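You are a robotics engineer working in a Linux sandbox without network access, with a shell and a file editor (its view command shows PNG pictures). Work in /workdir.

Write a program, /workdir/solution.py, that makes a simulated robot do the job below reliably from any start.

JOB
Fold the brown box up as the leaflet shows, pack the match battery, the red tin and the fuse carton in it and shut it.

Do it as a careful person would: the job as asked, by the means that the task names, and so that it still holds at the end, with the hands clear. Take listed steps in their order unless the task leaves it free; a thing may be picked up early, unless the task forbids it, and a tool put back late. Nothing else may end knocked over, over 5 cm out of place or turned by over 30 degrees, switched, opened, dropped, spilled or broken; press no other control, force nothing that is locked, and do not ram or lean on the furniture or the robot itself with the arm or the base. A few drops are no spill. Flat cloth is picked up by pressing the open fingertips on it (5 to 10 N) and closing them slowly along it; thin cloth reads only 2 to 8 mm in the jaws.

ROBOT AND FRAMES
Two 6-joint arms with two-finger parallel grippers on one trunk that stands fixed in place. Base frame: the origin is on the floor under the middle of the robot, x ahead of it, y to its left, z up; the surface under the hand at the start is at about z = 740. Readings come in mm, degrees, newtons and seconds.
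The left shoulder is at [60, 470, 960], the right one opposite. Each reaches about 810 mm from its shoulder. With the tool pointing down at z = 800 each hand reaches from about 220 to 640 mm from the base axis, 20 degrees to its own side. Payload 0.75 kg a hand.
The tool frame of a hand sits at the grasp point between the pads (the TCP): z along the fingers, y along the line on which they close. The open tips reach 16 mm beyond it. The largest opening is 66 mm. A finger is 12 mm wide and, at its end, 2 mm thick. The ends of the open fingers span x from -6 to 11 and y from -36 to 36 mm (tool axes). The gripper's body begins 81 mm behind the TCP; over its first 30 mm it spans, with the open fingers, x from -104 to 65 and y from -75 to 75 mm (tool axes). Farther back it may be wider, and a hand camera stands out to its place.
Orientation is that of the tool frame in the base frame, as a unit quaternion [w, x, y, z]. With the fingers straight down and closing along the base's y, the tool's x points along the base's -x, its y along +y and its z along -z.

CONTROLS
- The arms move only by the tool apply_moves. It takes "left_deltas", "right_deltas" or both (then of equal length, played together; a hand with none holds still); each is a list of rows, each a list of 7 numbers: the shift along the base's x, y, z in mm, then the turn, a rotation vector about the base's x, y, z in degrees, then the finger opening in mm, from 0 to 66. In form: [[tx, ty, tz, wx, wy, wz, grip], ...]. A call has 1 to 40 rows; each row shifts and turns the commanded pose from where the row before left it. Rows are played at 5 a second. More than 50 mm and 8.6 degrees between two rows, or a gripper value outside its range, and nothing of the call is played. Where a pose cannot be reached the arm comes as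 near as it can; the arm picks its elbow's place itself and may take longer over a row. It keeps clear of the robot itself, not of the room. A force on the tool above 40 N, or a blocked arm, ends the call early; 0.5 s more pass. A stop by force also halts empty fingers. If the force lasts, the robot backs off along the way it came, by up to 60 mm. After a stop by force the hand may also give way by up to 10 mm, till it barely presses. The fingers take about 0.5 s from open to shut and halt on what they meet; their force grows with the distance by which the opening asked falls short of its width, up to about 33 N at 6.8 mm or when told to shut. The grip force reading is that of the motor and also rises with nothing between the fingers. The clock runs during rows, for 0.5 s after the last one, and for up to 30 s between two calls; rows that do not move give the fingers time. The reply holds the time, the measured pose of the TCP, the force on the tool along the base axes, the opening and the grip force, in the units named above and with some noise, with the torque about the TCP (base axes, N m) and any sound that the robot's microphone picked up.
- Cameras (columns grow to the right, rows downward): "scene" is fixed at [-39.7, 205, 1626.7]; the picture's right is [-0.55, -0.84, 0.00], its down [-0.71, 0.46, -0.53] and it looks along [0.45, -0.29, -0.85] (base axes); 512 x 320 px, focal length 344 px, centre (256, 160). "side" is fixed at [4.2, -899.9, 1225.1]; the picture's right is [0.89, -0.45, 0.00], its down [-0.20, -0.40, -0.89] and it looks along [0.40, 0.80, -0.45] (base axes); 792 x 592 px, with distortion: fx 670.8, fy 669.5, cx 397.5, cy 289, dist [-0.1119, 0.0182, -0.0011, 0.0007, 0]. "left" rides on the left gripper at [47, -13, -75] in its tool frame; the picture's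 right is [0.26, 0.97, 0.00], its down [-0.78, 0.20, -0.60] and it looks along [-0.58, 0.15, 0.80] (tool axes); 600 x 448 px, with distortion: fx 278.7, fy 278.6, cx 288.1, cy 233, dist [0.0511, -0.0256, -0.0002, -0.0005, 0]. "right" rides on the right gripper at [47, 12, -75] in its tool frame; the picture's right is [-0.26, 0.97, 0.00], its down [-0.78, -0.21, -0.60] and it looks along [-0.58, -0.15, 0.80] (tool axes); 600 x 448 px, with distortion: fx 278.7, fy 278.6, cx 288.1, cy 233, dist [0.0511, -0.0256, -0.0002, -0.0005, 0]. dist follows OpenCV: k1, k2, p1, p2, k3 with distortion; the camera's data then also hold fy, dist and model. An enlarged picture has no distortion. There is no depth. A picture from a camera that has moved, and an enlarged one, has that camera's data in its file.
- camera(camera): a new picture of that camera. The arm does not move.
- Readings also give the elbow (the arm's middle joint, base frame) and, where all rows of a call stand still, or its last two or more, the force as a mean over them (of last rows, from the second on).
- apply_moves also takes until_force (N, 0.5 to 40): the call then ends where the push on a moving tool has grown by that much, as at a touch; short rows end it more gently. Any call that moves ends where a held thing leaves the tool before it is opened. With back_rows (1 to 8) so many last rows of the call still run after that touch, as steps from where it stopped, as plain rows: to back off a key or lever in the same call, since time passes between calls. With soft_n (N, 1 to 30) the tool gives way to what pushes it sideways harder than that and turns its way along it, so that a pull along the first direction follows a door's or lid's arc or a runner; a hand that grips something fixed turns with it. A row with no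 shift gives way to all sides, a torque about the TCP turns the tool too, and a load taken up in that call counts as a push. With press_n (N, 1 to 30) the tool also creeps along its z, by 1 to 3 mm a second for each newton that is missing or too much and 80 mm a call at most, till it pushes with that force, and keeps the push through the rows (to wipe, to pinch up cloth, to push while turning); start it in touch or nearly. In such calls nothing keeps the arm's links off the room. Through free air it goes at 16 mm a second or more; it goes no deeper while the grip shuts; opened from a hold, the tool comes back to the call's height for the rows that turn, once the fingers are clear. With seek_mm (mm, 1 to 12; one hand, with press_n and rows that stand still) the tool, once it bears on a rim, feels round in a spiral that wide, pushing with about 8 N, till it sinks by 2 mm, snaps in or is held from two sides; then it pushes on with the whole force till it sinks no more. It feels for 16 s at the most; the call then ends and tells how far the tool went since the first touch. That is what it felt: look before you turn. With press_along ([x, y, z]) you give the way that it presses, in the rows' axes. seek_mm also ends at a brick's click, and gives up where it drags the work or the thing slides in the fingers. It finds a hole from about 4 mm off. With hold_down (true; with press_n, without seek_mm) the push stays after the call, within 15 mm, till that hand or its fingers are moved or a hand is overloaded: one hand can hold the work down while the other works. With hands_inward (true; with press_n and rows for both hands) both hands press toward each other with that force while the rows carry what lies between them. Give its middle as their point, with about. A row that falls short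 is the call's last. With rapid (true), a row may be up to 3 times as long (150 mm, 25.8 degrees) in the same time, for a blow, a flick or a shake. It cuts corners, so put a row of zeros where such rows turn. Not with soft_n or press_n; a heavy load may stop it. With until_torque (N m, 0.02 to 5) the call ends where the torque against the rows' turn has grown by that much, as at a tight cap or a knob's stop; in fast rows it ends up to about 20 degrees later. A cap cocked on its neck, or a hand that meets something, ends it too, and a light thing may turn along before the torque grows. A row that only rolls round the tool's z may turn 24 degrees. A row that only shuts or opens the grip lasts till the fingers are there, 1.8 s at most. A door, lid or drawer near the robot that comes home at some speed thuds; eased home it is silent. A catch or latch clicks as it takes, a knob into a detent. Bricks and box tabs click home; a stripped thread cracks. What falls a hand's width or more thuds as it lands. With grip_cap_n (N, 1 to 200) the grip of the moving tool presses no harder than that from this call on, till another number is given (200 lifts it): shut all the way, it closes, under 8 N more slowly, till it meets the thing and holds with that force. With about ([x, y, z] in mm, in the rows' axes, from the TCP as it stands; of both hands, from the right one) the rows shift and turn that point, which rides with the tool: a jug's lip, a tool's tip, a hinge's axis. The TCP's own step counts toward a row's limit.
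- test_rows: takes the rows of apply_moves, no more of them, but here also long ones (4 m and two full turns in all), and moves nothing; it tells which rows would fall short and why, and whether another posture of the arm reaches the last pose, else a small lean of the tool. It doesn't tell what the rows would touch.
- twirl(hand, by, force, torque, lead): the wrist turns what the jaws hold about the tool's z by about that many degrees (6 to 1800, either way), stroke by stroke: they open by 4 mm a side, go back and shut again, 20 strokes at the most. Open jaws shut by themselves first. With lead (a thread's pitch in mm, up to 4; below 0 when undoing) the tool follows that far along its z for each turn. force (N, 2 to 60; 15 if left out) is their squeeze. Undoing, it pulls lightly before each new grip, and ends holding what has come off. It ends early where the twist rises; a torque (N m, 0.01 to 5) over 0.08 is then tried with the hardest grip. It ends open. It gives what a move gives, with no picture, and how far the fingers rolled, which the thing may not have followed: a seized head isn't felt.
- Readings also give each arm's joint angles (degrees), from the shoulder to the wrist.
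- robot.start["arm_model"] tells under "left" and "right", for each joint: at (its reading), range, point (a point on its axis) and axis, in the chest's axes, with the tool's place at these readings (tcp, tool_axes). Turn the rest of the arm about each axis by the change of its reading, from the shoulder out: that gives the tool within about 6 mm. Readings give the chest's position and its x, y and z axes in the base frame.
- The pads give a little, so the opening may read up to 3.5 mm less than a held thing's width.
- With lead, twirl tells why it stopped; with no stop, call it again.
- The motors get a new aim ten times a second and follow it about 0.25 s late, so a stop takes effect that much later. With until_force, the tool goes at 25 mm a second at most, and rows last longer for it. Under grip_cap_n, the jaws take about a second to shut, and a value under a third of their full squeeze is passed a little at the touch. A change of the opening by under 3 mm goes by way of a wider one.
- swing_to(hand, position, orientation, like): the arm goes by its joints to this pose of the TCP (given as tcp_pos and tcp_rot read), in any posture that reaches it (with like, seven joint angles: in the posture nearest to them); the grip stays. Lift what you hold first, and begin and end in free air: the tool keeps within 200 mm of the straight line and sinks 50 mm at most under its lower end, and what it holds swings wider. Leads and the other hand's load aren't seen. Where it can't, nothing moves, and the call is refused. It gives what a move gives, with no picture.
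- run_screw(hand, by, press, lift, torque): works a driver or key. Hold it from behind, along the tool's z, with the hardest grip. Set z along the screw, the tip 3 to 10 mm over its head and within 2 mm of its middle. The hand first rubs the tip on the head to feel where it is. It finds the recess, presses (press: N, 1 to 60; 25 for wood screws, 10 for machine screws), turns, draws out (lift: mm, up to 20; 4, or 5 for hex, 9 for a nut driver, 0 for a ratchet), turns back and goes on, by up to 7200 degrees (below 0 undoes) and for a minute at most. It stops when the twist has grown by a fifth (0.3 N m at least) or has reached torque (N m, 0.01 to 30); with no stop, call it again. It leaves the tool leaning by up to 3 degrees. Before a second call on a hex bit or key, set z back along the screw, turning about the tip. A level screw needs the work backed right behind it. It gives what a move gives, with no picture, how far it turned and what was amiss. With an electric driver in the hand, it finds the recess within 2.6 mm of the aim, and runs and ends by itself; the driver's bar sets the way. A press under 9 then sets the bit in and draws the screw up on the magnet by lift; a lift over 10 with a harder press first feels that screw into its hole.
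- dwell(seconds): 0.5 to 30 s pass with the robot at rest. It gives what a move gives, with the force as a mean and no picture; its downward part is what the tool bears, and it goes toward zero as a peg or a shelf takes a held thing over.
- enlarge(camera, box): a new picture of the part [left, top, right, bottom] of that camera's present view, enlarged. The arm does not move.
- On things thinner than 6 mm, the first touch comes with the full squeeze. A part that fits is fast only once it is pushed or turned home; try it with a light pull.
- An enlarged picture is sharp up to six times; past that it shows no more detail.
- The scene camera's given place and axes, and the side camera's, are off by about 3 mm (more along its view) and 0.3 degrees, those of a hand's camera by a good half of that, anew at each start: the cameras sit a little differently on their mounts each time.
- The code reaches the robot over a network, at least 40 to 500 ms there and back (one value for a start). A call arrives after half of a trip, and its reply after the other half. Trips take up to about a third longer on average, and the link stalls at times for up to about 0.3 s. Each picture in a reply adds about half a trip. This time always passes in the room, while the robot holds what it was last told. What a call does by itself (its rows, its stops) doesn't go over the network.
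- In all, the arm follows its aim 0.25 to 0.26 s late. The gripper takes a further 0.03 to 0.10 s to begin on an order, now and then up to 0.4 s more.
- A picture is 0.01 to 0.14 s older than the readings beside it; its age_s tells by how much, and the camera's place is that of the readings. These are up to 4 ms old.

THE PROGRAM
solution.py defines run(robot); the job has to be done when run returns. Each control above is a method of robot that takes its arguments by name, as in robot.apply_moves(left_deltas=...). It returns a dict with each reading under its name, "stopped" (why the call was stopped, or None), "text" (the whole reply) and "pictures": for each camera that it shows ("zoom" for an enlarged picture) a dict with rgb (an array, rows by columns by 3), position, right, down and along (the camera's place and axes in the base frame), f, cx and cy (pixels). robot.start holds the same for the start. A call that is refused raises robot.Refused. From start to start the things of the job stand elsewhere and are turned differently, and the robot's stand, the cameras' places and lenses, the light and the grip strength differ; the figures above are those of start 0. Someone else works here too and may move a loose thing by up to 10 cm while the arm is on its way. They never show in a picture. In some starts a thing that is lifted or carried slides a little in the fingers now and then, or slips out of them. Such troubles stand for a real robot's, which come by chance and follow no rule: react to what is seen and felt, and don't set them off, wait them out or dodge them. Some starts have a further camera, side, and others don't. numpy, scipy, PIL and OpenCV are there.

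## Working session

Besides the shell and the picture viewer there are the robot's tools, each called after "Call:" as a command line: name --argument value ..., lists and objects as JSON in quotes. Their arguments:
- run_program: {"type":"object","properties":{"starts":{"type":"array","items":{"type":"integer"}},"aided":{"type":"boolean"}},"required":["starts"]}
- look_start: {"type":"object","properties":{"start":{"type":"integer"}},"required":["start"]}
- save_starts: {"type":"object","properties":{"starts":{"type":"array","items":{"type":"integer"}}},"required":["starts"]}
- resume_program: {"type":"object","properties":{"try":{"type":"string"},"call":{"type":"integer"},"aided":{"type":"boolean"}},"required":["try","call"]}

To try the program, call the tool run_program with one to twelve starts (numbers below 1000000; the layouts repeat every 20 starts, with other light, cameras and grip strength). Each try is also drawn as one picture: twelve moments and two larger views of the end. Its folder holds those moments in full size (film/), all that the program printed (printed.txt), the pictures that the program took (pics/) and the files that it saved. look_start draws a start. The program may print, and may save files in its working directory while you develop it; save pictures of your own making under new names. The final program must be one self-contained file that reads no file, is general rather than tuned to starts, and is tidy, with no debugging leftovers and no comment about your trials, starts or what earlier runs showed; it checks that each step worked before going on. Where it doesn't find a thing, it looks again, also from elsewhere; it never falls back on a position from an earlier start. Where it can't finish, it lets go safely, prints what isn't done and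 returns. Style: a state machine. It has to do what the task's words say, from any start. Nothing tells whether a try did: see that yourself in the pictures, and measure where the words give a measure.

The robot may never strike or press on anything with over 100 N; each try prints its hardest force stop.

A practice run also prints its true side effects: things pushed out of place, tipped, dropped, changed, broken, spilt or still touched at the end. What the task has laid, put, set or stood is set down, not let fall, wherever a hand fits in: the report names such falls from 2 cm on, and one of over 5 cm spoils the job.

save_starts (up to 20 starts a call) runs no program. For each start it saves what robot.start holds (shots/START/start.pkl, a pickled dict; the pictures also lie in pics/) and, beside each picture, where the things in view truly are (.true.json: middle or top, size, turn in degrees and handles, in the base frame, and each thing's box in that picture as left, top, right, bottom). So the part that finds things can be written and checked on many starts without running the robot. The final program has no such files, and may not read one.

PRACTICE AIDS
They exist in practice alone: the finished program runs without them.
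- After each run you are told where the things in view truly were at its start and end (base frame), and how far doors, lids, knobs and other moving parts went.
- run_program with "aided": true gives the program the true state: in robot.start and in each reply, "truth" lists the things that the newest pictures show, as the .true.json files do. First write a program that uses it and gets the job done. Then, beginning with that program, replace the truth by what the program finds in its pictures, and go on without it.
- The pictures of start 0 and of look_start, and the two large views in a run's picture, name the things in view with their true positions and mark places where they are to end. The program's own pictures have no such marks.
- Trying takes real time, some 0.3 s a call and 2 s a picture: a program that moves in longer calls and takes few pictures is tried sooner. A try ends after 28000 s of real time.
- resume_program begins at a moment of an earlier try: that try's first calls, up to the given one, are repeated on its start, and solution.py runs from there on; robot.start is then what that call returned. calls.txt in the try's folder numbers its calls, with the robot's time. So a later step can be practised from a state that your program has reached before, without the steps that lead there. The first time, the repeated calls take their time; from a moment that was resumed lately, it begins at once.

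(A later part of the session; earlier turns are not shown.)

```bash
cd /workdir; ls; ls src; wc -l src/*; cat mk.sh; cat d.sh; ls runs | tail -5
```

```text
__pycache__
d.sh
dbg.txt
dev
mk.sh
my
pics
runs
sheet.py
shots
solution.py
src
start0
a_geom.py
b_blank.py
c_arm.py
e_fold.py
t1.py
t2.py
z_dev.py
   81 src/a_geom.py
   94 src/b_blank.py
  257 src/c_arm.py
  239 src/e_fold.py
    7 src/t1.py
    7 src/t2.py
   54 src/z_dev.py
  739 total
cd /workdir/src; cat a_*.py b_*.py c_*.py $(ls d_*.py 2>/dev/null) e_*.py $(ls f_*.py g_*.py 2>/dev/null) z_dev.py $1.py > ../solution.py; cd ..; python3 -m py_compile solution.py
cat $(ls -dt runs/*|head -1)/dbg.txt | cut -c1-260
031_start15
032_start15
033_start15
034_start15
035_start15
```

```bash
cd /workdir; cat src/a_geom.py src/b_blank.py src/c_arm.py
```

```text
"""Fold the brown box, pack the battery, the tin and the carton in it, and shut it.

Lengths are in mm, angles in degrees and forces in N, in the base frame unless told otherwise.
"""
from dataclasses import dataclass, field

import cv2
import numpy as np
from scipy import ndimage
from scipy.optimize import least_squares
from scipy.spatial.transform import Rotation

X, Y, Z = np.eye(3)


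class Trouble(Exception):
    """A step that cannot be finished."""


# ---------------------------------------------------------------- geometry

def vec(*values):
    return np.array(values, float)


def norm(v):
    return float(np.linalg.norm(v))


def unit(v):
    return np.asarray(v, float) / norm(v)


def cos(angle):
    return np.cos(np.radians(angle))


def sin(angle):
    return np.sin(np.radians(angle))


def atan2(y, x):
    return np.degrees(np.arctan2(y, x))


def wrap(angle, period=360):
    return (angle + period / 2) % period - period / 2


def turn_by(rotation_vector):
    return cv2.Rodrigues(np.radians(np.asarray(rotation_vector, float)))[0]


def turn_vector(matrix):
    return Rotation.from_matrix(matrix).as_rotvec(degrees=True)


def about_z(angle):
    c, s = cos(angle), sin(angle)
    return np.array([[c, -s, 0], [s, c, 0], [0, 0, 1]])


def about_y(angle):
    c, s = cos(angle), sin(angle)
    return np.array([[c, 0, s], [0, 1, 0], [-s, 0, c]])


def level(azimuth):
    return vec(cos(azimuth), sin(azimuth), 0)


def upright(x_axis):
    """The tool pointing straight down, with its x along x_axis."""
    x = unit(np.asarray(x_axis, float) * [1, 1, 0])
    return np.column_stack([x, np.cross(-Z, x), -Z])


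def leaning(turn, toward, angle):
    """The tool at `turn`, tipped so that its fingers point by `angle` toward a level direction."""
    return turn_by(angle * np.cross(unit(toward), Z)) @ turn


# ---------------------------------------------------------------- the blank
# Box frame: u across the box, v toward its front wall, w up from the table.

CARD = 3.0


def mirrored(outline):
    return [(-u, v) for u, v in outline[::-1]]


def symmetric(half):
    return half + mirrored(half)


@dataclass
class Panel:
    parent: str
    pivot: tuple      # a point of its crease on the flat blank
    outward: tuple    # the way that it extends from the crease
    outline: list

    @property
    def length(self):
        """From the pivot straight out to the edge."""
        points = np.array(self.outline) - self.pivot
        out, aside = points @ self.outward, points @ (-self.outward[1], self.outward[0])
        return max(np.interp(0, *zip(*sorted([(aside[i - 1], out[i - 1]), (aside[i], out[i])])))
                   for i in range(len(out)) if aside[i - 1] * aside[i] < 0)


SIDE = [(101.5, -83), (152, -83), (152, 83), (101.5, 83)]
FRONT_EAR = [(104.5, 83), (150, 83), (150, 124), (140.3, 143.5), (104.5, 143.5)]
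BACK_EAR = [(104.5, -83), (104.5, -141), (140.3, -141), (150, -121.5), (150, -83)]
WING = [(97, -295), (139.3, -277.5), (139.3, -190.5), (131, -174), (124, -162), (114, -151),
        (104, -144.5), (97, -143.5)]
PANELS = {
    "base": Panel(None, (0, 0), (0, 1), symmetric([(101.5, -86.5), (101.5, 86.5)])),
    "far side": Panel("base", (101.5, 0), (1, 0), SIDE),
    "near side": Panel("base", (-101.5, 0), (-1, 0), mirrored(SIDE)),
    "far front ear": Panel("far side", (127, 83), (0, 1), FRONT_EAR),
    "near front ear": Panel("near side", (-127, 83), (0, 1), mirrored(FRONT_EAR)),
    "far back ear": Panel("far side", (127, -83), (0, -1), BACK_EAR),
    "near back ear": Panel("near side", (-127, -83), (0, -1), mirrored(BACK_EAR)),
    "front": Panel("base", (0, 86.5), (0, 1), symmetric([(102.5, 86.5), (102.5, 137.5)])),
    "top": Panel("front", (0, 137.5), (0, 1), symmetric([(98.5, 137.5), (98.5, 144.4)])),
    "inner": Panel("top", (0, 144.4), (0, 1), symmetric(
        [(98.5, 144.4), (95.7, 194), (73.5, 194), (71.5, 197.3), (41, 197.3), (39, 194)])),
    "back": Panel("base", (0, -86.5), (0, -1), symmetric([(101.5, -137.6), (101.5, -86.5)])),
    "lid": Panel("back", (0, -137.6), (0, -1), symmetric([(97, -301), (97, -137.6)])),
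    "far wing": Panel("lid", (97, -232), (1, 0), WING),
    "near wing": Panel("lid", (-97, -232), (-1, 0), mirrored(WING)),
    "flap": Panel("lid", (0, -301), (0, -1), symmetric([(80, -344), (91.5, -301)])),
}


@dataclass
class Box:
    centre: np.ndarray    # the middle of the base's underside
    yaw: float
    angle: dict = field(default_factory=lambda: dict.fromkeys(PANELS, 0.0))

    def way(self, u, v, w=0):
        return about_z(self.yaw) @ vec(u, v, w)

    def at(self, u, v, w=0):
        return self.centre + self.way(u, v, w)

    def local(self, point):
        return (point - self.centre) @ about_z(self.yaw)

    def moved(self, centre, yaw):
        return Box(vec(*centre[:2], self.centre[2]), yaw, dict(self.angle))

    def frames(self):
        """For each panel the turn and shift that take the flat blank's points to their places."""
        frames = {"base": (about_z(self.yaw), self.centre)}
        for name, panel in PANELS.items():
            if panel.parent:
                turn, shift = frames[panel.parent]
                pivot = vec(*panel.pivot, CARD / 2)
                fold = turn_by(self.angle[name] * vec(panel.outward[1], -panel.outward[0], 0))
                frames[name] = turn @ fold, shift + turn @ (pivot - fold @ pivot)
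        return frames

    def on(self, name, u, v, w=CARD / 2):
        turn, shift = self.frames()[name]
        return shift + turn @ vec(u, v, w)

    def corners(self):
        """The corners of every panel."""
        return {name: shift + np.array([(u, v, CARD / 2) for u, v in PANELS[name].outline]) @ turn.T
                for name, (turn, shift) in self.frames().items()}


# ---------------------------------------------------------------- arms

JOINTS = [0, 1, 3, 4, 5, 6]                               # the readings that belong to real joints
JOINT_RANGE = vec([-175, 175], [-104, 69], [2, 178], [-175, 175], [-105, 124], [-172, 172])
JOINT_SLACK = vec(.15, .65, .42, .2, .3, .22)             # how far friction lets a joint trail
JOINT_STIFFNESS = vec(90, 330, 300, 35, 150, 10)          # N m per radian
UPPER_ARM, FOREARM, WRIST = vec(59.55, 0, 300), 300.0, 200.0
TIP = vec(2.5, 0, 16)                                     # between the fingertips, in tool axes
OPEN = 66.0
FULL_GRIP = 200
CLEAR_HEIGHT = 825.0                                      # fingertips pass over the open box here


@dataclass
class Goal:
    """The tool's point `tool` at `point`; what is left out stays as it is.

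    The tool then pushes with `force` at its point `bearing` and twists with `torque` (N m).
    """
    point: np.ndarray = None
    turn: np.ndarray = None
    grip: float = None
    force: np.ndarray = (0, 0, 0)
    torque: np.ndarray = (0, 0, 0)
    tool: np.ndarray = tuple(TIP)
    bearing: np.ndarray = None
    rows: int = 1


class Arm:
    """Kinematics and elasticity of one arm."""

    def __init__(self, name, model, chest):
        self.name = name
        self.sign = 1 if name == "right" else -1
        self.shoulder = chest + vec(*model["point"][0][:2], 0)

    def chain(self, q):
        """The tool's place and turn, and a point and the axis of each joint."""
        s = self.sign
        waist = about_z(s * q[0])
        elbow = self.shoulder + waist @ about_y(q[1]) @ UPPER_ARM
        forearm = waist @ about_y(q[1] + q[2])
        wrist = elbow + FOREARM * forearm[:, 2]
        rolled = forearm @ about_z(s * q[3])
        turn = rolled @ about_y(q[4]) @ about_z(s * q[5])
        points = np.array([self.shoulder, self.shoulder, elbow, wrist, wrist, wrist])
        axes = np.array([s * Z, waist[:, 1], waist[:, 1], s * forearm[:, 2], rolled[:, 1],
                         s * turn[:, 2]])
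        return wrist + WRIST * turn[:, 2], turn, points, axes

    def forward(self, q):
        return self.chain(q)[:2]

    def inverse(self, place, turn):
        """The joint angles for a pose of the TCP, or None where it is too far."""
        d = place - WRIST * turn[:, 2] - self.shoulder
        upper, crook = norm(UPPER_ARM), atan2(UPPER_ARM[0], UPPER_ARM[2])
        c = (d @ d - upper ** 2 - FOREARM ** 2) / (2 * upper * FOREARM)
        if abs(c) > 1:
            return None
        bend, waist = np.degrees(np.arccos(c)), atan2(d[1], d[0])
        lift = (atan2(norm(d[:2]), d[2]) - crook
                - atan2(FOREARM * sin(bend), upper + FOREARM * cos(bend)))
        m = (about_z(waist) @ about_y(lift + bend + crook)).T @ turn
        return vec(self.sign * waist, lift, bend + crook, self.sign * atan2(m[1, 2], m[0, 2]),
                   atan2(norm(m[:2, 2]), m[2, 2]), self.sign * atan2(m[2, 1], -m[2, 0]))

    def give(self, q, point, force, torque):
        """By how much the joints' aims must lead to push and twist like this at a point."""
        _, _, points, axes = self.chain(q)
        moments = np.cross((point - points) / 1000, force) + torque
        return np.degrees((axes * moments).sum(1) / JOINT_STIFFNESS)


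class Hand(Arm):
    """Moves one arm, allowing for its joints' offsets, softness and friction."""

    def __init__(self, link, name):
        start = link.robot.start
        super().__init__(name, start["arm_model"][name], vec(*start["chest position"]).round(-1))
        self.link = link
        self.offsets = np.zeros(6)        # true joint angles less their readings
        self.grip = min(OPEN, self.gap)
        self.run = np.zeros(6)            # each joint's last travel in one direction
        self.aim = self.strain = self.lead = self.command = None
        self.reckon(self.load())

    def reading(self, what):
        return self.link.reply[f"{self.name}_{what}"]

    @property
    def gap(self):
        return self.reading("finger_gap")

    @property
    def squeeze(self):
        return self.reading("gripper_force")

    @property
    def force(self):
        return vec(*self.reading("force"))

    @property
    def read_pose(self):
        w, x, y, z = self.reading("tcp_rot")
        return vec(*self.reading("tcp_pos")), Rotation.from_quat([x, y, z, w]).as_matrix()

    @property
    def joints(self):
        read = vec(*self.reading("joint angles"))[JOINTS]
        finer = self.inverse(*self.read_pose)
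        return finer if finer is not None and abs(finer - read).max() < 1.5 else read

    @property
    def pose(self):
        return self.forward(self.joints + self.offsets)

    def at(self, tool=TIP):
        place, turn = self.pose
        return place + turn @ tool

    def load(self):
        """How far the joints' aims lead them, going by the force reading."""
        q = self.joints
        return self.give(q, self.forward(q)[0], -self.force, -vec(*self.reading("torque")))

    def reckon(self, lead, strain=0):
        """Take the arm to be where it reads, its aim leading by friction and strain."""
        self.aim, self.lead, self.strain = self.joints, lead + np.zeros(6), strain + np.zeros(6)
        self.command = self.aim + self.lead + self.strain

    def reaches(self, point, turn, margin=3, tool=TIP):
        q = self.inverse(point - turn @ tool, turn)
        if q is None:
            return False
        q = q - self.offsets
        return bool(np.all((q > JOINT_RANGE[:, 0] + margin) & (q < JOINT_RANGE[:, 1] - margin)))

    def steps(self, goal, step, swing):
        """True joint angles on the way to a goal; wide turns go by the joints, within their ranges."""
        q0 = self.aim + self.offsets
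        place, turn0 = self.forward(q0)
        point0 = place + turn0 @ goal.tool
        point1 = point0 if goal.point is None else goal.point
        turn1 = turn0 if goal.turn is None else goal.turn
        q1 = self.inverse(point1 - turn1 @ goal.tool, turn1)
        if q1 is None:
            raise Trouble(f"the {self.name} hand cannot reach {np.round(point1)}")
        change = turn_vector(turn1 @ turn0.T)
        wide = abs(q1[5] - q0[5]) > 100
        angle = max(norm(change), abs(q1[5] - q0[5]) if wide else 0)
        count = int(max(goal.rows, np.ceil(norm(point1 - point0) / step), np.ceil(angle / swing)))
        for part in np.arange(1, count + 1) / count:
            between = q0 + (q1 - q0) * part
            turn = self.forward(between)[1] if wide else turn_by(change * part) @ turn0
            q = self.inverse(point0 + (point1 - point0) * part - turn @ goal.tool, turn)
            yield part, between if q is None else q

    def rows(self, goals, step, swing, friction):
        rows = []
        place, turn = self.forward(self.command)
        self.run = np.zeros(6)
        for goal in goals:
            self.grip = self.grip if goal.grip is None else float(np.clip(goal.grip, 0, OPEN))
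            bearing = goal.tool if goal.bearing is None else goal.bearing
            strain0, lead0 = self.strain, self.lead
            for part, q in list(self.steps(goal, step, swing)):
                tcp, axes = self.forward(q)
                wanted = self.give(q, tcp + axes @ bearing, vec(*goal.force), vec(*goal.torque))
                strain, aim = strain0 + (wanted - strain0) * part, q - self.offsets
                change = aim + strain - self.aim - self.strain
                self.run = np.where(self.run * change < 0, change, self.run + change)
                if friction:
                    self.lead = np.clip(self.lead + 8 * change,
                                        np.minimum(-JOINT_SLACK, .7 * self.lead),
                                        np.maximum(JOINT_SLACK, .7 * self.lead))
                else:
                    self.lead = lead0 * (1 - part)
                self.aim, self.strain, self.command = aim, strain, aim + strain + self.lead
                next_place, next_turn = self.forward(self.command)
                shift, change = next_place - place, turn_vector(next_turn @ turn.T)
                count = int(max(1, np.ceil(norm(shift) / 49), np.ceil(norm(change) / 8.5)))
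                rows += [[*(shift / count).tolist(), *(change / count).tolist(), self.grip]] * count
                place, turn = next_place, next_turn
        return rows

    def push(self, *goals, step=30, swing=6, friction=False, **options):
        """Go on from the last goal, in touch with something. Tells whether all rows ran."""
        done = self.link.play(self, self.rows(goals, step, swing, friction), **options)
        if not done:
            self.reckon(self.load())
        return done

    def bear(self, *goals, **options):
        """Like push, but from where the tool is and with the force that it feels now."""
        self.reckon(0, self.load())
        return self.push(*goals, **options)

    def move(self, *goals, **options):
        """Move through free air."""
        done = self.push(*goals, friction=True, **options)
        if done:
            trailing = np.clip(self.command - self.joints, -JOINT_SLACK, JOINT_SLACK)
            self.reckon(np.where(abs(self.run) > 3 * JOINT_SLACK, JOINT_SLACK * np.sign(self.run),
                                 trailing))
        return done

    def settle(self, point, turn, tool=TIP, within=1.5):
        """Move through free air, and correct until the tool is there."""
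        for _ in range(4):
            self.move(Goal(point, turn, tool=tool))
            if norm(self.at(tool) - point) < within:
                break

    def easiest(self, point, turn):
        """Of a turn and the same one with the fingers swapped, that with the wrist less wound up."""
        def winding(choice):
            q = self.inverse(point - choice @ TIP, choice)
            return np.inf if q is None else abs(q[5])
        return min(turn, turn @ about_z(180), key=winding)

    def rise(self, height):
        point = self.at()
        if point[2] < height:
            self.reckon(self.load())
            self.move(Goal(vec(*point[:2], height)))

    def travel(self, point, turn, grip=None, tool=TIP):
        """Go up, across and down to a point."""
        here = self.at(tool)
        height = max(CLEAR_HEIGHT, point[2])
        goals = [Goal(vec(*here[:2], height), tool=tool)] if here[2] < height - 15 else []
        goals += [Goal(vec(*point[:2], height), turn, grip, tool=tool), Goal(point, tool=tool)]
        self.move(*goals, step=40, swing=8, grip_cap_n=FULL_GRIP)

    def stay(self, seconds):
        self.link.reply = self.link.robot.dwell(seconds=seconds)


class Link:
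    """The robot and its newest readings."""

    def __init__(self, robot):
        self.robot = robot
        self.reply = robot.start
        self.left, self.right = Hand(self, "left"), Hand(self, "right")

    def play(self, hand, rows, **options):
        for first in range(0, len(rows), 40):
            self.reply = self.robot.apply_moves(
                **{f"{hand.name}_deltas": rows[first:first + 40]}, **options)
            if self.reply["stopped"]:
                return False
        return True
```

```bash
cd /workdir; cat src/e_fold.py src/z_dev.py src/t1.py src/t2.py
```

```text
# ---------------------------------------------------------------- folding

class Crease:
    """One hand at a panel whose parent lies flat on the table.

    The inner fingertip stands in the crease and holds the parent down, while the hand rolls
    about it and the outer finger takes the panel's edge along. The card springs back after
    each roll, but less far, so that the next bite is deeper.
    """

    def __init__(self, hand, box, name, along=0.0):
        panel = PANELS[name]
        self.hand, self.length = hand, panel.length
        self.out = box.way(*panel.outward)
        self.axis = np.cross(Z, self.out)
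        self.line = box.at(*panel.pivot, CARD) + along * self.axis
        self.straight = hand.easiest(self.line + self.out * self.length / 2, upright(self.axis))
        self.side = np.sign(self.straight[:, 1] @ self.out)

    def turn(self, roll):
        return turn_by(-roll * self.axis) @ self.straight

    def inner(self, gap):
        return TIP - self.side * (gap / 2 + 2) * Y

    def outer(self, gap):
        return TIP + self.side * gap / 2 * Y

    @property
    def anchor(self):
        return self.hand.at(self.inner(self.hand.gap))

    def roll(self, angle, press, drag=0, twist=0, grip=None, swing=2, **options):
        goal = Goal(self.anchor, self.turn(angle), grip, -press * Z - drag * self.out,
                    -twist * self.axis, self.inner(self.hand.gap))
        done = self.hand.bear(goal, swing=swing, **options)
        self.note("roll")  #D
        return done

    def spread(self, gap, press, **options):
        """Open or close the fingers while the inner tip stays where it stands."""
        count = int(np.ceil(abs(gap - self.hand.gap) / 9))
        gaps = np.linspace(self.hand.gap, gap, count + 1)[1:]
        done = self.hand.bear(*[Goal(self.anchor, None, g, -press * Z, tool=self.inner(g))
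                                for g in gaps], **options)
        self.note("spread")  #D
        return done

    def land(self, rest):
        """Stand the inner tip on the parent, with the outer one just off the table beyond the edge."""
        hand, reach = self.hand, self.length * cos(rest)
        gap = min(OPEN, reach + 18)
        turn, tool = self.turn(.5 - atan2(CARD, gap)), self.inner(gap)
        spot = self.line - (gap + 4 - reach) / 2 * self.out
        hand.travel(spot + (10 + self.length * sin(rest)) * Z, turn, gap, tool)
        hand.settle(spot + 7 * Z, turn, tool)
        hand.push(Goal(spot, tool=tool), Goal(force=-14 * Z, tool=tool, rows=2))
        hand.bear(Goal(self.anchor, turn, force=-14 * Z, tool=tool, rows=2))
        self.note("landed")  #D

    def holds_edge(self, gap):
        return self.hand.gap > gap - 10 and self.hand.squeeze > 5

    def break_in(self, top=50):
        """The first roll, from the flat, where friction alone holds the edge."""
        hand, gap = self.hand, self.length - 2.5
        hand.push(Goal(None, self.turn(.5 - atan2(CARD, gap)), gap, -14 * Z,
                       bearing=self.inner(gap), rows=2))
        self.note("bite")  #D
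        hand.bear(Goal(hand.at(), self.turn(-atan2(CARD, gap) - 1), force=-24 * Z, rows=3))
        self.note("down")  #D
        self.roll(-1.5, 26, drag=4, twist=.1, grip=0, grip_cap_n=15)
        self.roll(6, 26, drag=7, twist=.3, swing=1.5)
        self.roll(22, 26, drag=7, twist=.4, swing=1.6, grip_cap_n=22)
        if self.holds_edge(gap):
            self.roll(top, 22, drag=5, twist=.3, swing=3)
        return self.holds_edge(gap)

    def let_back(self, rest):
        """Let the panel spring back, and stand astride it again."""
        self.spread(self.length + 7, 14, grip_cap_n=FULL_GRIP)
        self.roll(-1, 14, swing=5)

    def stand_up(self, rest):
        """From astride a panel that stands off the table to a deep pinch on it."""
        hand = self.hand
        for _ in range(3):
            steep = rest > 33
            self.spread(0 if steep else self.length * cos(rest) - 5, 10 if steep else 18,
                        grip_cap_n=26 if steep else 20)
            if steep:
                hand.push(Goal(force=-10 * Z, rows=2))
                self.note("pinch")  #D
            if hand.gap < 12:
                return hand.gap > .8
            gap = hand.gap
            self.roll(49, 18, drag=3, twist=.3, grip=0, swing=3.5, grip_cap_n=18)
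            if not self.holds_edge(gap - 10):
                return False
            rest = .6 * (rest + 50 - 12)
            self.let_back(rest)
        return False

    def overbend(self, roll, seconds):
        """With a deep pinch, bend the panel past the upright and bring it back."""
        hand, height = self.hand, 6
        foot = hand.at()
        hand.push(Goal(foot, grip=12), grip_cap_n=FULL_GRIP)
        hand.push(Goal(foot + height * Z, self.turn(0)), Goal(grip=0, rows=2), friction=True)
        self.note("deep")  #D
        foot = hand.at() - height * Z

        def bent(angle, **load):
            return Goal(foot + height * (cos(angle) * Z - sin(angle) * self.out), self.turn(angle),
                        **load)

        hand.push(*[bent(roll * part, force=-3 * Z, torque=-.3 * self.axis)
                    for part in (.25, .5, .75, 1)], swing=4, friction=True)
        hand.stay(seconds)
        self.note("over")  #D
        hand.push(*[bent(roll * part) for part in (.66, .33, 0)], friction=True)
        self.note("back")  #D

    def squash(self, angle, seconds):
        """From a deep pinch, press the panel down toward its parent with the outer tip."""
        hand, radius, inset = self.hand, self.length - 9, 54
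        foot = hand.at()
        foot[2] = self.line[2]
        hand.push(Goal(foot + 8 * Z - (inset - 35) * self.out, self.turn(3), OPEN, rows=3),
                  friction=True)
        hand.push(Goal(foot - inset * self.out, tool=self.inner(OPEN)),
                  Goal(force=-16 * Z, tool=self.inner(OPEN), rows=2))
        self.note("wide")  #D
        anchor = self.anchor

        def pressing(a):
            across, up = inset + radius * cos(a) + 1.5 * sin(a), radius * sin(a) - 1.5 * (1 + cos(a))
            gap = np.hypot(across, up) - 2
            return Goal(anchor, self.turn(atan2(up, across)), gap, -16 * Z, tool=self.inner(gap))

        hand.bear(Goal(anchor, self.turn(28), OPEN, -16 * Z, tool=self.inner(OPEN)),
                  *[pressing(a) for a in np.linspace(90, angle, 7)], swing=4)
        hand.stay(seconds)
        self.note("squashed")  #D
        hand.push(*[pressing(a) for a in np.linspace(angle, 80, 4)[1:]],
                  Goal(anchor, self.turn(20), OPEN, -8 * Z, tool=self.inner(OPEN)))

    def pinch(self):
        """From astride the upright panel to a pinch on it."""
        hand = self.hand
        hand.reckon(hand.load())
        hand.move(Goal(self.line + 10 * Z, self.turn(0), 30), Goal(grip=0, rows=2))
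        self.note("pinched")  #D

    def leave(self, gap=36):
        hand = self.hand
        hand.bear(Goal(hand.at() + 2 * Z, grip=max(gap, hand.gap), rows=2), grip_cap_n=FULL_GRIP)
        hand.rise(self.line[2] + 75)
        self.note("left")  #D


def fold_ear(hand, box, name, angle, seconds):
    """Stand one fingertip in the box's corner and swing the ear onto it with the other."""
    across, along = np.sign(PANELS[name].pivot)
    corner = box.at(101.5 * across, 83 * along, CARD)
    out, ahead = box.way(across, 0), box.way(0, along)

    def on_ear(a, radius=31):
        return corner + radius * (cos(a) * ahead - sin(a) * out)

    spot = on_ear(angle + 4)
    middle = hand.easiest(spot, upright(np.cross(Z, on_ear(40) - spot)))
    side = np.sign(middle[:, 1] @ (on_ear(40) - spot))

    def reaching(anchor, point, gap, press):
        way = unit(point - spot)
        turn = leaning(upright(side * np.cross(Z, way)), way, 5)
        return Goal(anchor, turn, gap, -press * Z, tool=TIP - side * gap / 2 * Y)

    def sweep(stations):
        anchor, gap, goals = hand.at(TIP - side * hand.gap / 2 * Y), hand.grip, []
        for station in stations:
            span = norm(on_ear(*station) - spot)
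            gap = span if abs(span - gap) > 3.2 else gap
            goals.append(reaching(anchor, on_ear(*station), gap, 18))
        done = hand.bear(*goals, swing=4)
        note("sweep", hand, TIP - side * hand.gap / 2 * Y)  #D
        return done

    outside = corner + 20 * ahead + 22 * out
    first = reaching(spot, outside, norm(outside - spot), 18)
    hand.travel(spot + 58 * Z, first.turn, first.grip, first.tool)
    hand.settle(spot + 56 * Z, first.turn, first.tool, within=2.5)
    hand.settle(spot + 7 * Z, first.turn, first.tool, within=2.5)
    hand.push(Goal(spot, tool=first.tool), first)
    note("ear landed", hand, first.tool)  #D
    sweep([(-20, 24), (0, 24), (15, 25), (30, 26), (45, 28)]
          + [(a, 31) for a in np.arange(55, angle - 15, 10)])
    anchor = hand.at(TIP - side * hand.gap / 2 * Y)
    last = reaching(anchor, on_ear(angle - 5), 3, 18)
    last.grip, last.rows = 0, 3
    hand.push(last)
    hand.stay(seconds)
    note("ear held", hand, last.tool)  #D
    sweep([(a, 31) for a in np.arange(angle - 20, 50, -15)])
    hand.bear(Goal(hand.at() + 3 * Z))
    hand.rise(corner[2] + 75)
    note("ear left", hand)  #D


def slide_blank(hand, box, spot, shift):
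    """Press on a spot of the flat blank and draw it along the table."""
    turn = hand.easiest(spot, upright(-X))
    hand.travel(spot + 12 * Z, turn, OPEN)
    hand.settle(spot + 7 * Z, turn, within=3)
    hand.push(Goal(spot), Goal(force=-18 * Z, rows=2))
    target = hand.at() + shift
    for _ in range(2 + int(norm(shift) / 80)):
        rest = (target - hand.at()) * [1, 1, 0]
        if norm(rest) < 6:
            break
        force = -18 * Z + 7 * unit(rest)
        hand.bear(Goal(hand.at(), turn, force=force, rows=2),
                  Goal(hand.at() + unit(rest) * min(80, norm(rest)), force=force), step=10)
    hand.bear(Goal(hand.at(), turn, force=-12 * Z, rows=2))
    hand.bear(Goal(hand.at() + 3 * Z))
    hand.rise(spot[2] + 70)


def carry_box(hand, box, centre, yaw):
    """With the hand holding one of its walls, slide the box to a new place."""
    place, turn = hand.pose
    change, moved = about_z(yaw - box.yaw), box.moved(centre, yaw)
    point, turn = moved.centre + change @ (place - box.centre), change @ turn
    hand.reckon(hand.load())
    hand.move(Goal(point, turn, tool=(0, 0, 0)), step=16, swing=3)
    return moved


import pickle
np.set_printoptions(precision=1, suppress=True, linewidth=220)
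ALLOFFS={15:dict(right=[-0.1,0.26,0.07,0.8,-0.28,-4.22],left=[-0.98,-0.03,-0.54,1.35,2.42,2.3]),18:dict(right=[2.33,-0.4,1.36,-3.08,-4.39,1.56],left=[0.64,0.54,-0.61,-2.61,0.58,-1.19])}
TRUE={'left side':'far side','right side':'near side','left front ear':'far front ear','right front ear':'near front ear','left back ear':'far back ear','right back ear':'near back ear','front wall':'front','wall top':'top','inner wall':'inner','back wall':'back','lid':'lid','left lid wing':'far wing','right lid wing':'near wing','lid flap':'flap'}
OUT=open('dbg.txt','w'); DEV={'n':0,'ang':{},'z0':738.1}
def say(*a): print(*a,file=OUT,flush=True)
class Spy:
    def __init__(s,robot): s.r=robot; s.start=robot.start; s.Refused=robot.Refused; s.take(robot.start)
    def take(s,r):
        DEV['reply']=r
        for t in r.get('truth',[]):
            if t['name'][10:] in TRUE: DEV['ang'][TRUE[t['name'][10:]]]=t['now']
            else: DEV[t['name']]=t
    def __getattr__(s,k):
        def f(**kw):
            r=getattr(s.r,k)(**kw); DEV['n']+=1; s.take(r)
            extra=[l for l in r['text'].split('\n') if not l.startswith(('left_','right_','chest','clock','left joints','right joints','stops so far','force stops'))]
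            if extra and k=='apply_moves': say('   >>',' | '.join(extra)[:240])
            return r
        return f
def true_box():
    t=DEV['brown box']; b=Box(vec(*t['centre'][:2],DEV['z0']),t['yaw']%360-180); b.angle.update(DEV['ang']); return b
def short(n): return ''.join(w[0] for w in n.split()) if ' ' in n else n
def state():
    if 'brown box' not in DEV: return ''
    t=DEV['brown box']; return ' '.join(f'{short(k)}:{v:.0f}' for k,v in DEV['ang'].items() if abs(v)>.8)+f" | {t['centre'][0]:.0f} {t['centre'][1]:.0f} {t['yaw']%360-180:.0f}"+(f" tilt {t['tilt']}" if t['tilt'] else '')
def note(tag,hand=None,tool=TIP):
    if hand is None or 'brown box' not in DEV: say(DEV['n'],DEV['reply'].get('clock'),tag,state()); return
    b=true_box(); say(DEV['n'],hand.link.reply['clock'],tag,b.local(hand.at(tool)),'F',hand.force@about_z(b.yaw),'g',hand.gap,hand.squeeze,state())
def crease_note(s,tag):
    if 'brown box' not in DEV: say(DEV['n'],tag,s.hand.gap,s.hand.squeeze); return
    h=s.hand; b=true_box(); g=h.gap; M=np.array([s.out,s.axis,Z]); z=h.pose[1][:,2]; H=b.at(*PANELS[s.name].pivot,CARD)
    say(DEV['n'],h.link.reply['clock'],tag,'in',M@(h.at(s.inner(g))-H),'out',(M@(h.at(s.outer(g))-H))[::2],'phi %.0f'%atan2(z@s.out,-z[2]),'F',(M@h.force).round(),'g',g,h.squeeze,s.name,DEV['ang'].get(s.name),state().split('|')[1])
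Crease.note=crease_note
_init=Crease.__init__
def _named(s,hand,box,name,*a,**k): s.name=name; _init(s,hand,box,name,*a,**k)
Crease.__init__=_named
def setup(robot,start):
    link=Link(Spy(robot)); DEV['pics']=pickle.load(open(f'/workdir/shots/{start}/start.pkl','rb'))['pictures']
    for h in(link.left,link.right): h.offsets=vec(*ALLOFFS[start][h.name])
    return link
def zoom(link,P,cam='side',w=110):
    p=DEV['pics'][cam]; d=P-p['position']; x=p['f']*(d@p['right'])/(d@p['along'])+p['cx']; y=p['f']*(d@p['down'])/(d@p['along'])+p['cy']
    link.robot.enlarge(camera=cam,box=[int(x-w),int(y-w*.75),int(x+w),int(y+w*.75)])
def raise_panel(hand,name,along=0):
    for k in range(3):
        box=true_box(); rest=box.angle[name]; c=Crease(hand,box,name,along); c.land(rest)
        if rest<12:
            if not c.break_in(): c.leave(); hand.link.robot.camera(camera='scene'); continue
            rest=25; c.let_back(rest)
        if c.stand_up(rest): return c
        c.leave()
    raise Trouble(name)
def run(robot):
    link=setup(robot,15); L,R=link.left,link.right
    L.travel(vec(300,400,950),upright(-X))
    box=true_box(); slide_blank(R,box,box.at(0,-40,3),vec(340,-110,0)-box.centre*[1,1,0]); note('slid',R)
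    c=raise_panel(R,'far side',-40); c.overbend(47,5); carry_box(R,true_box(),(405,-140),0); note('carried',R); c.leave()
    c=raise_panel(R,'near side'); c.overbend(47,5); carry_box(R,true_box(),(360,-140),0); note('carried',R); c.leave()
    zoom(link,true_box().at(0,0,30),w=140)
def run(robot):
    link=setup(robot,15); L,R=link.left,link.right
    link.robot.camera(camera='scene')
    c=Crease(R,true_box(),'far side',-20); c.land(75); c.stand_up(75); c.squash(141,4); c.leave()
    for n in('far back ear','near back ear','near front ear','far front ear'):
        link.robot.camera(camera='scene'); fold_ear(R,true_box(),n,142,4)
    zoom(link,true_box().at(0,0,30),w=140)
```

```bash
cd /workdir; ls runs/035_start15 runs/035_start15/film | head -50; cat runs/035_start15/dbg.txt | cut -c1-220 | head -70; ls dev my; cat sheet.py
```

```text
runs/035_start15:
calls.txt
dbg.txt
film
film.png
pics
printed.txt
solution.py

runs/035_start15/film:
00_0s.png
01_16s.png
02_36s.png
03_54s.png
04_71s.png
05_91s.png
06_110s.png
07_132s.png
08_154s.png
09_178s.png
10_203s.png
11_236s.png
8 123.3 landed in [-11.  -21.7  -0.4] out [22.  -3.3] phi -5 F [ 2.  1. 14.] g 31.1 0.3 far side 75.3  364 -136 0
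9 124.8 spread in [ -4.7 -21.9  -0.4] out [-0.6 -0.7] phi -4 F [10.  6.  8.] g 2.2 33.2 far side 87.0  363 -136 -1
10 125.8 pinch in [ -3.9 -23.7  -0.4] out [ 0.2 -0.7] phi -4 F [9. 5. 7.] g 2.1 32.6 far side 86.9  362 -136 0
12 128.3 wide in [-24.4 -20.8  -0.2] out [42.9  3.7] phi 3 F [ 1. -0. 10.] g 65.4 0.0 far side 76.0  332 -141 1
14 136.6 squashed in [-18.  -26.3  -0.6] out [ 3.8 24. ] phi 48 F [ 4.  1. 12.] g 30.9 0.0 far side 109.8  331 -142 1
17 140.8 left in [-18.1 -25.5  58.8] out [45.8 80.9] phi 19 F [ 0.  0. -5.] g 65.7 0.2 far side 76.0  329 -144 1
23 147.2 ear landed [ 82.6 -59.1   3.1] F [3.9 2.  7.8] g 60.2 0.4 ns:74 fs:76 fbe:2 | 329 -144 0
24 153.8 sweep [ 81.3 -61.2   2.8] F [-7.6 -7.8 20.7] g 10.3 0.1 ns:74 fs:71 fbe:119 | 329 -147 -1
26 159.7 ear held [ 80.2 -62.2   3.1] F [-0.9  0.1 19.2] g 3.3 10.7 ns:74 fs:71 fbe:128 | 335 -141 -5
27 162.3 sweep [ 81.3 -62.7   3.2] F [ 8.1  7.6 12.7] g 42.0 1.7 ns:74 fs:71 fbe:74 | 336 -139 -4
29 164.4 ear left [ 78.3 -81.1  79.1] F [ 1.  -0.1 -4.6] g 41.4 0.0 ns:74 fs:71 fbe:74 | 336 -139 -4
   >> right hand out of reach, approached as far as the arm can: row 2 (row 2: the arm would meet the robot's body; short by 24.0 mm and 0.0 degrees)
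   >> right hand out of reach, approached as far as the arm can: row 1 (row 1: the arm would meet the robot's body; short by 24.0 mm and 0.0 degrees)
   >> right hand out of reach, approached as far as the arm can: row 1 (row 1: the arm would meet the robot's body; short by 24.0 mm and 0.0 degrees)
   >> right hand out of reach, approached as far as the arm can: row 1 (row 1: the arm would meet the robot's body; short by 23.0 mm and 1.0 degrees)
   >> right hand out of reach, approached as far as the arm can: row 1 (row 1: the arm would meet the robot's body; short by 27.0 mm and 1.0 degrees)
37 171.6 ear landed [-84.9 -60.2  31.9] F [-0.3 -0.   7.4] g 61.1 1.4 ns:72 back:1 fs:71 fbe:74 | 336 -139 -4 tilt 1
38 178.4 sweep [-150.4  -73.    25.4] F [-5.6 -4.7  3. ] g 11.2 0.0 ns:25 nfe:10 nbe:17 fs:71 fbe:73 | 350 -73 24
40 184.3 ear held [-153.9  -72.6   20.4] F [2.4 0.8 2.9] g 0.0 24.6 ns:19 nfe:10 nbe:17 fs:71 fbe:73 | 350 -75 24
41 186.9 sweep [-159.8  -61.8   11.3] F [ 4.3  3.7 -2.7] g 41.2 0.0 ns:21 nfe:10 nbe:12 fs:71 fbe:73 | 349 -81 28
43 189.1 ear left [-166.8  -78.7   78.1] F [-0.4  0.3 -4.2] g 41.2 0.1 ns:33 nfe:7 nbe:12 fs:71 fbe:73 | 349 -81 28
   >> right hand out of reach, approached as far as the arm can: row 1 (row 1: the arm would meet the robot's body; short by 21.0 mm and 1.0 degrees)
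   >> right hand out of reach, approached as far as the arm can: row 1 (row 1: the arm would meet the robot's body; short by 23.0 mm and 0.0 degrees)
   >> right hand out of reach, approached as far as the arm can: row 1 (row 1: the arm would meet the robot's body; short by 23.0 mm and 0.0 degrees)
   >> right hand out of reach, approached as far as the arm can: row 1 (row 1: the arm would meet the robot's body; short by 22.0 mm and 0.0 degrees)
   >> right hand out of reach, approached as far as the arm can: row 1 (row 1: the arm would meet the robot's body; short by 22.0 mm and 0.0 degrees)
51 196.7 ear landed [-81.3  58.   54.3] F [0.  0.2 1.9] g 60.2 0.1 ns:33 nfe:6 nbe:12 fs:71 fbe:73 | 349 -81 28
52 203.3 sweep [-91.7  49.4  32.3] F [ 5.   4.3 -4. ] g 11.2 0.1 ns:33 nfe:6 nbe:12 fs:71 fbe:73 | 349 -81 28
54 209.2 ear held [-102.9   40.8   13.5] F [ 4.5  3.7 -3. ] g 0.3 25.6 ns:33 nfe:6 nbe:12 fs:71 fbe:73 | 349 -81 28
55 211.8 sweep [-101.4   42.3    7.8] F [-5.4 -3.8  3.8] g 41.5 0.3 ns:31 nfe:7 nbe:12 fs:71 fbe:73 | 347 -87 29
57 213.8 ear left [-95.9  61.4  74.3] F [-0.3 -0.9 -4.1] g 41.3 0.1 ns:33 nfe:6 nbe:12 fs:71 fbe:73 | 345 -88 30
62 218.9 ear landed [95.6 60.2  3.2] F [ 9.1  2.9 16. ] g 60.4 0.0 ns:35 nfe:4 nbe:12 front:1 fs:61 ffe:-1 fbe:73 | 338 -97 32
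63 225.5 sweep [90.7 62.6  3.2] F [-12.   -0.8  13.5] g 10.8 0.1 ns:36 nfe:3 nbe:13 fs:60 ffe:131 fbe:73 | 350 -96 38
65 231.4 ear held [86.5 67.6  4.2] F [ 1.7  1.6 14.5] g 2.2 32.7 ns:37 nfe:6 nbe:13 front:4 back:-2 fs:63 ffe:133 fbe:73 | 356 -96 39 tilt 3
66 234.0 sweep [88.1 64.4  3.3] F [-6.  -4.4 13.3] g 41.2 0.3 ns:38 nfe:7 nbe:13 fs:63 ffe:77 fbe:73 | 360 -97 38
68 236.2 ear left [80.2 82.8 69.3] F [ 0.6 -0.7 -4.1] g 40.9 0.0 ns:38 nfe:6 nbe:13 fs:63 ffe:77 fbe:73 | 361 -97 38
dev:
arm0.py
arm1.py
core0.py
e1.py
e10.py
e11.py
e12.py
e13.py
e14.py
e15.py
e16.py
e2.py
e3.py
e4.py
e5.py
e6.py
e7.py
e8.py
e9.py
exp.py
exp1.py
model0.py
prim.py

my:
a.png
cal.py
cal2.py
cal_004_start15.pkl
cal_004_start18.pkl
geo.py
kq.py
kq2.py
lay.py
leaf.png
outl.py
rect.png
rect.py
scenes_a.png
scenes_b.png
stiff.py
stiff2.py
stiff3.py
t.py
top.py
import sys,glob,cv2,numpy as np,os
cv2.imwrite("my/a.png",np.zeros((8,8,3),"u1"))
run=sorted(glob.glob('runs/*'),key=os.path.getmtime)[-1] if sys.argv[1]=='last' else 'runs/'+sys.argv[1]
pats=sys.argv[2].split(','); cols=int(sys.argv[3]) if len(sys.argv)>3 else 3; w=int(sys.argv[4]) if len(sys.argv)>4 else 500
f=sorted(set(x for p in pats for x in glob.glob(f'{run}/pics/*{p}*.png')))
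if len(sys.argv)>5: f=eval('f['+sys.argv[5]+']')
ims=[]
for x in f:
    i=cv2.resize(cv2.imread(x),(w,int(w*.745)),interpolation=cv2.INTER_AREA); cv2.putText(i,os.path.basename(x)[:-4],(4,14),0,.5,(255,0,0),1); ims.append(i)
while len(ims)%cols: ims.append(0*ims[0])
cv2.imwrite('my/a.png',np.vstack([np.hstack(ims[i:i+cols]) for i in range(0,len(ims),cols)]))
```

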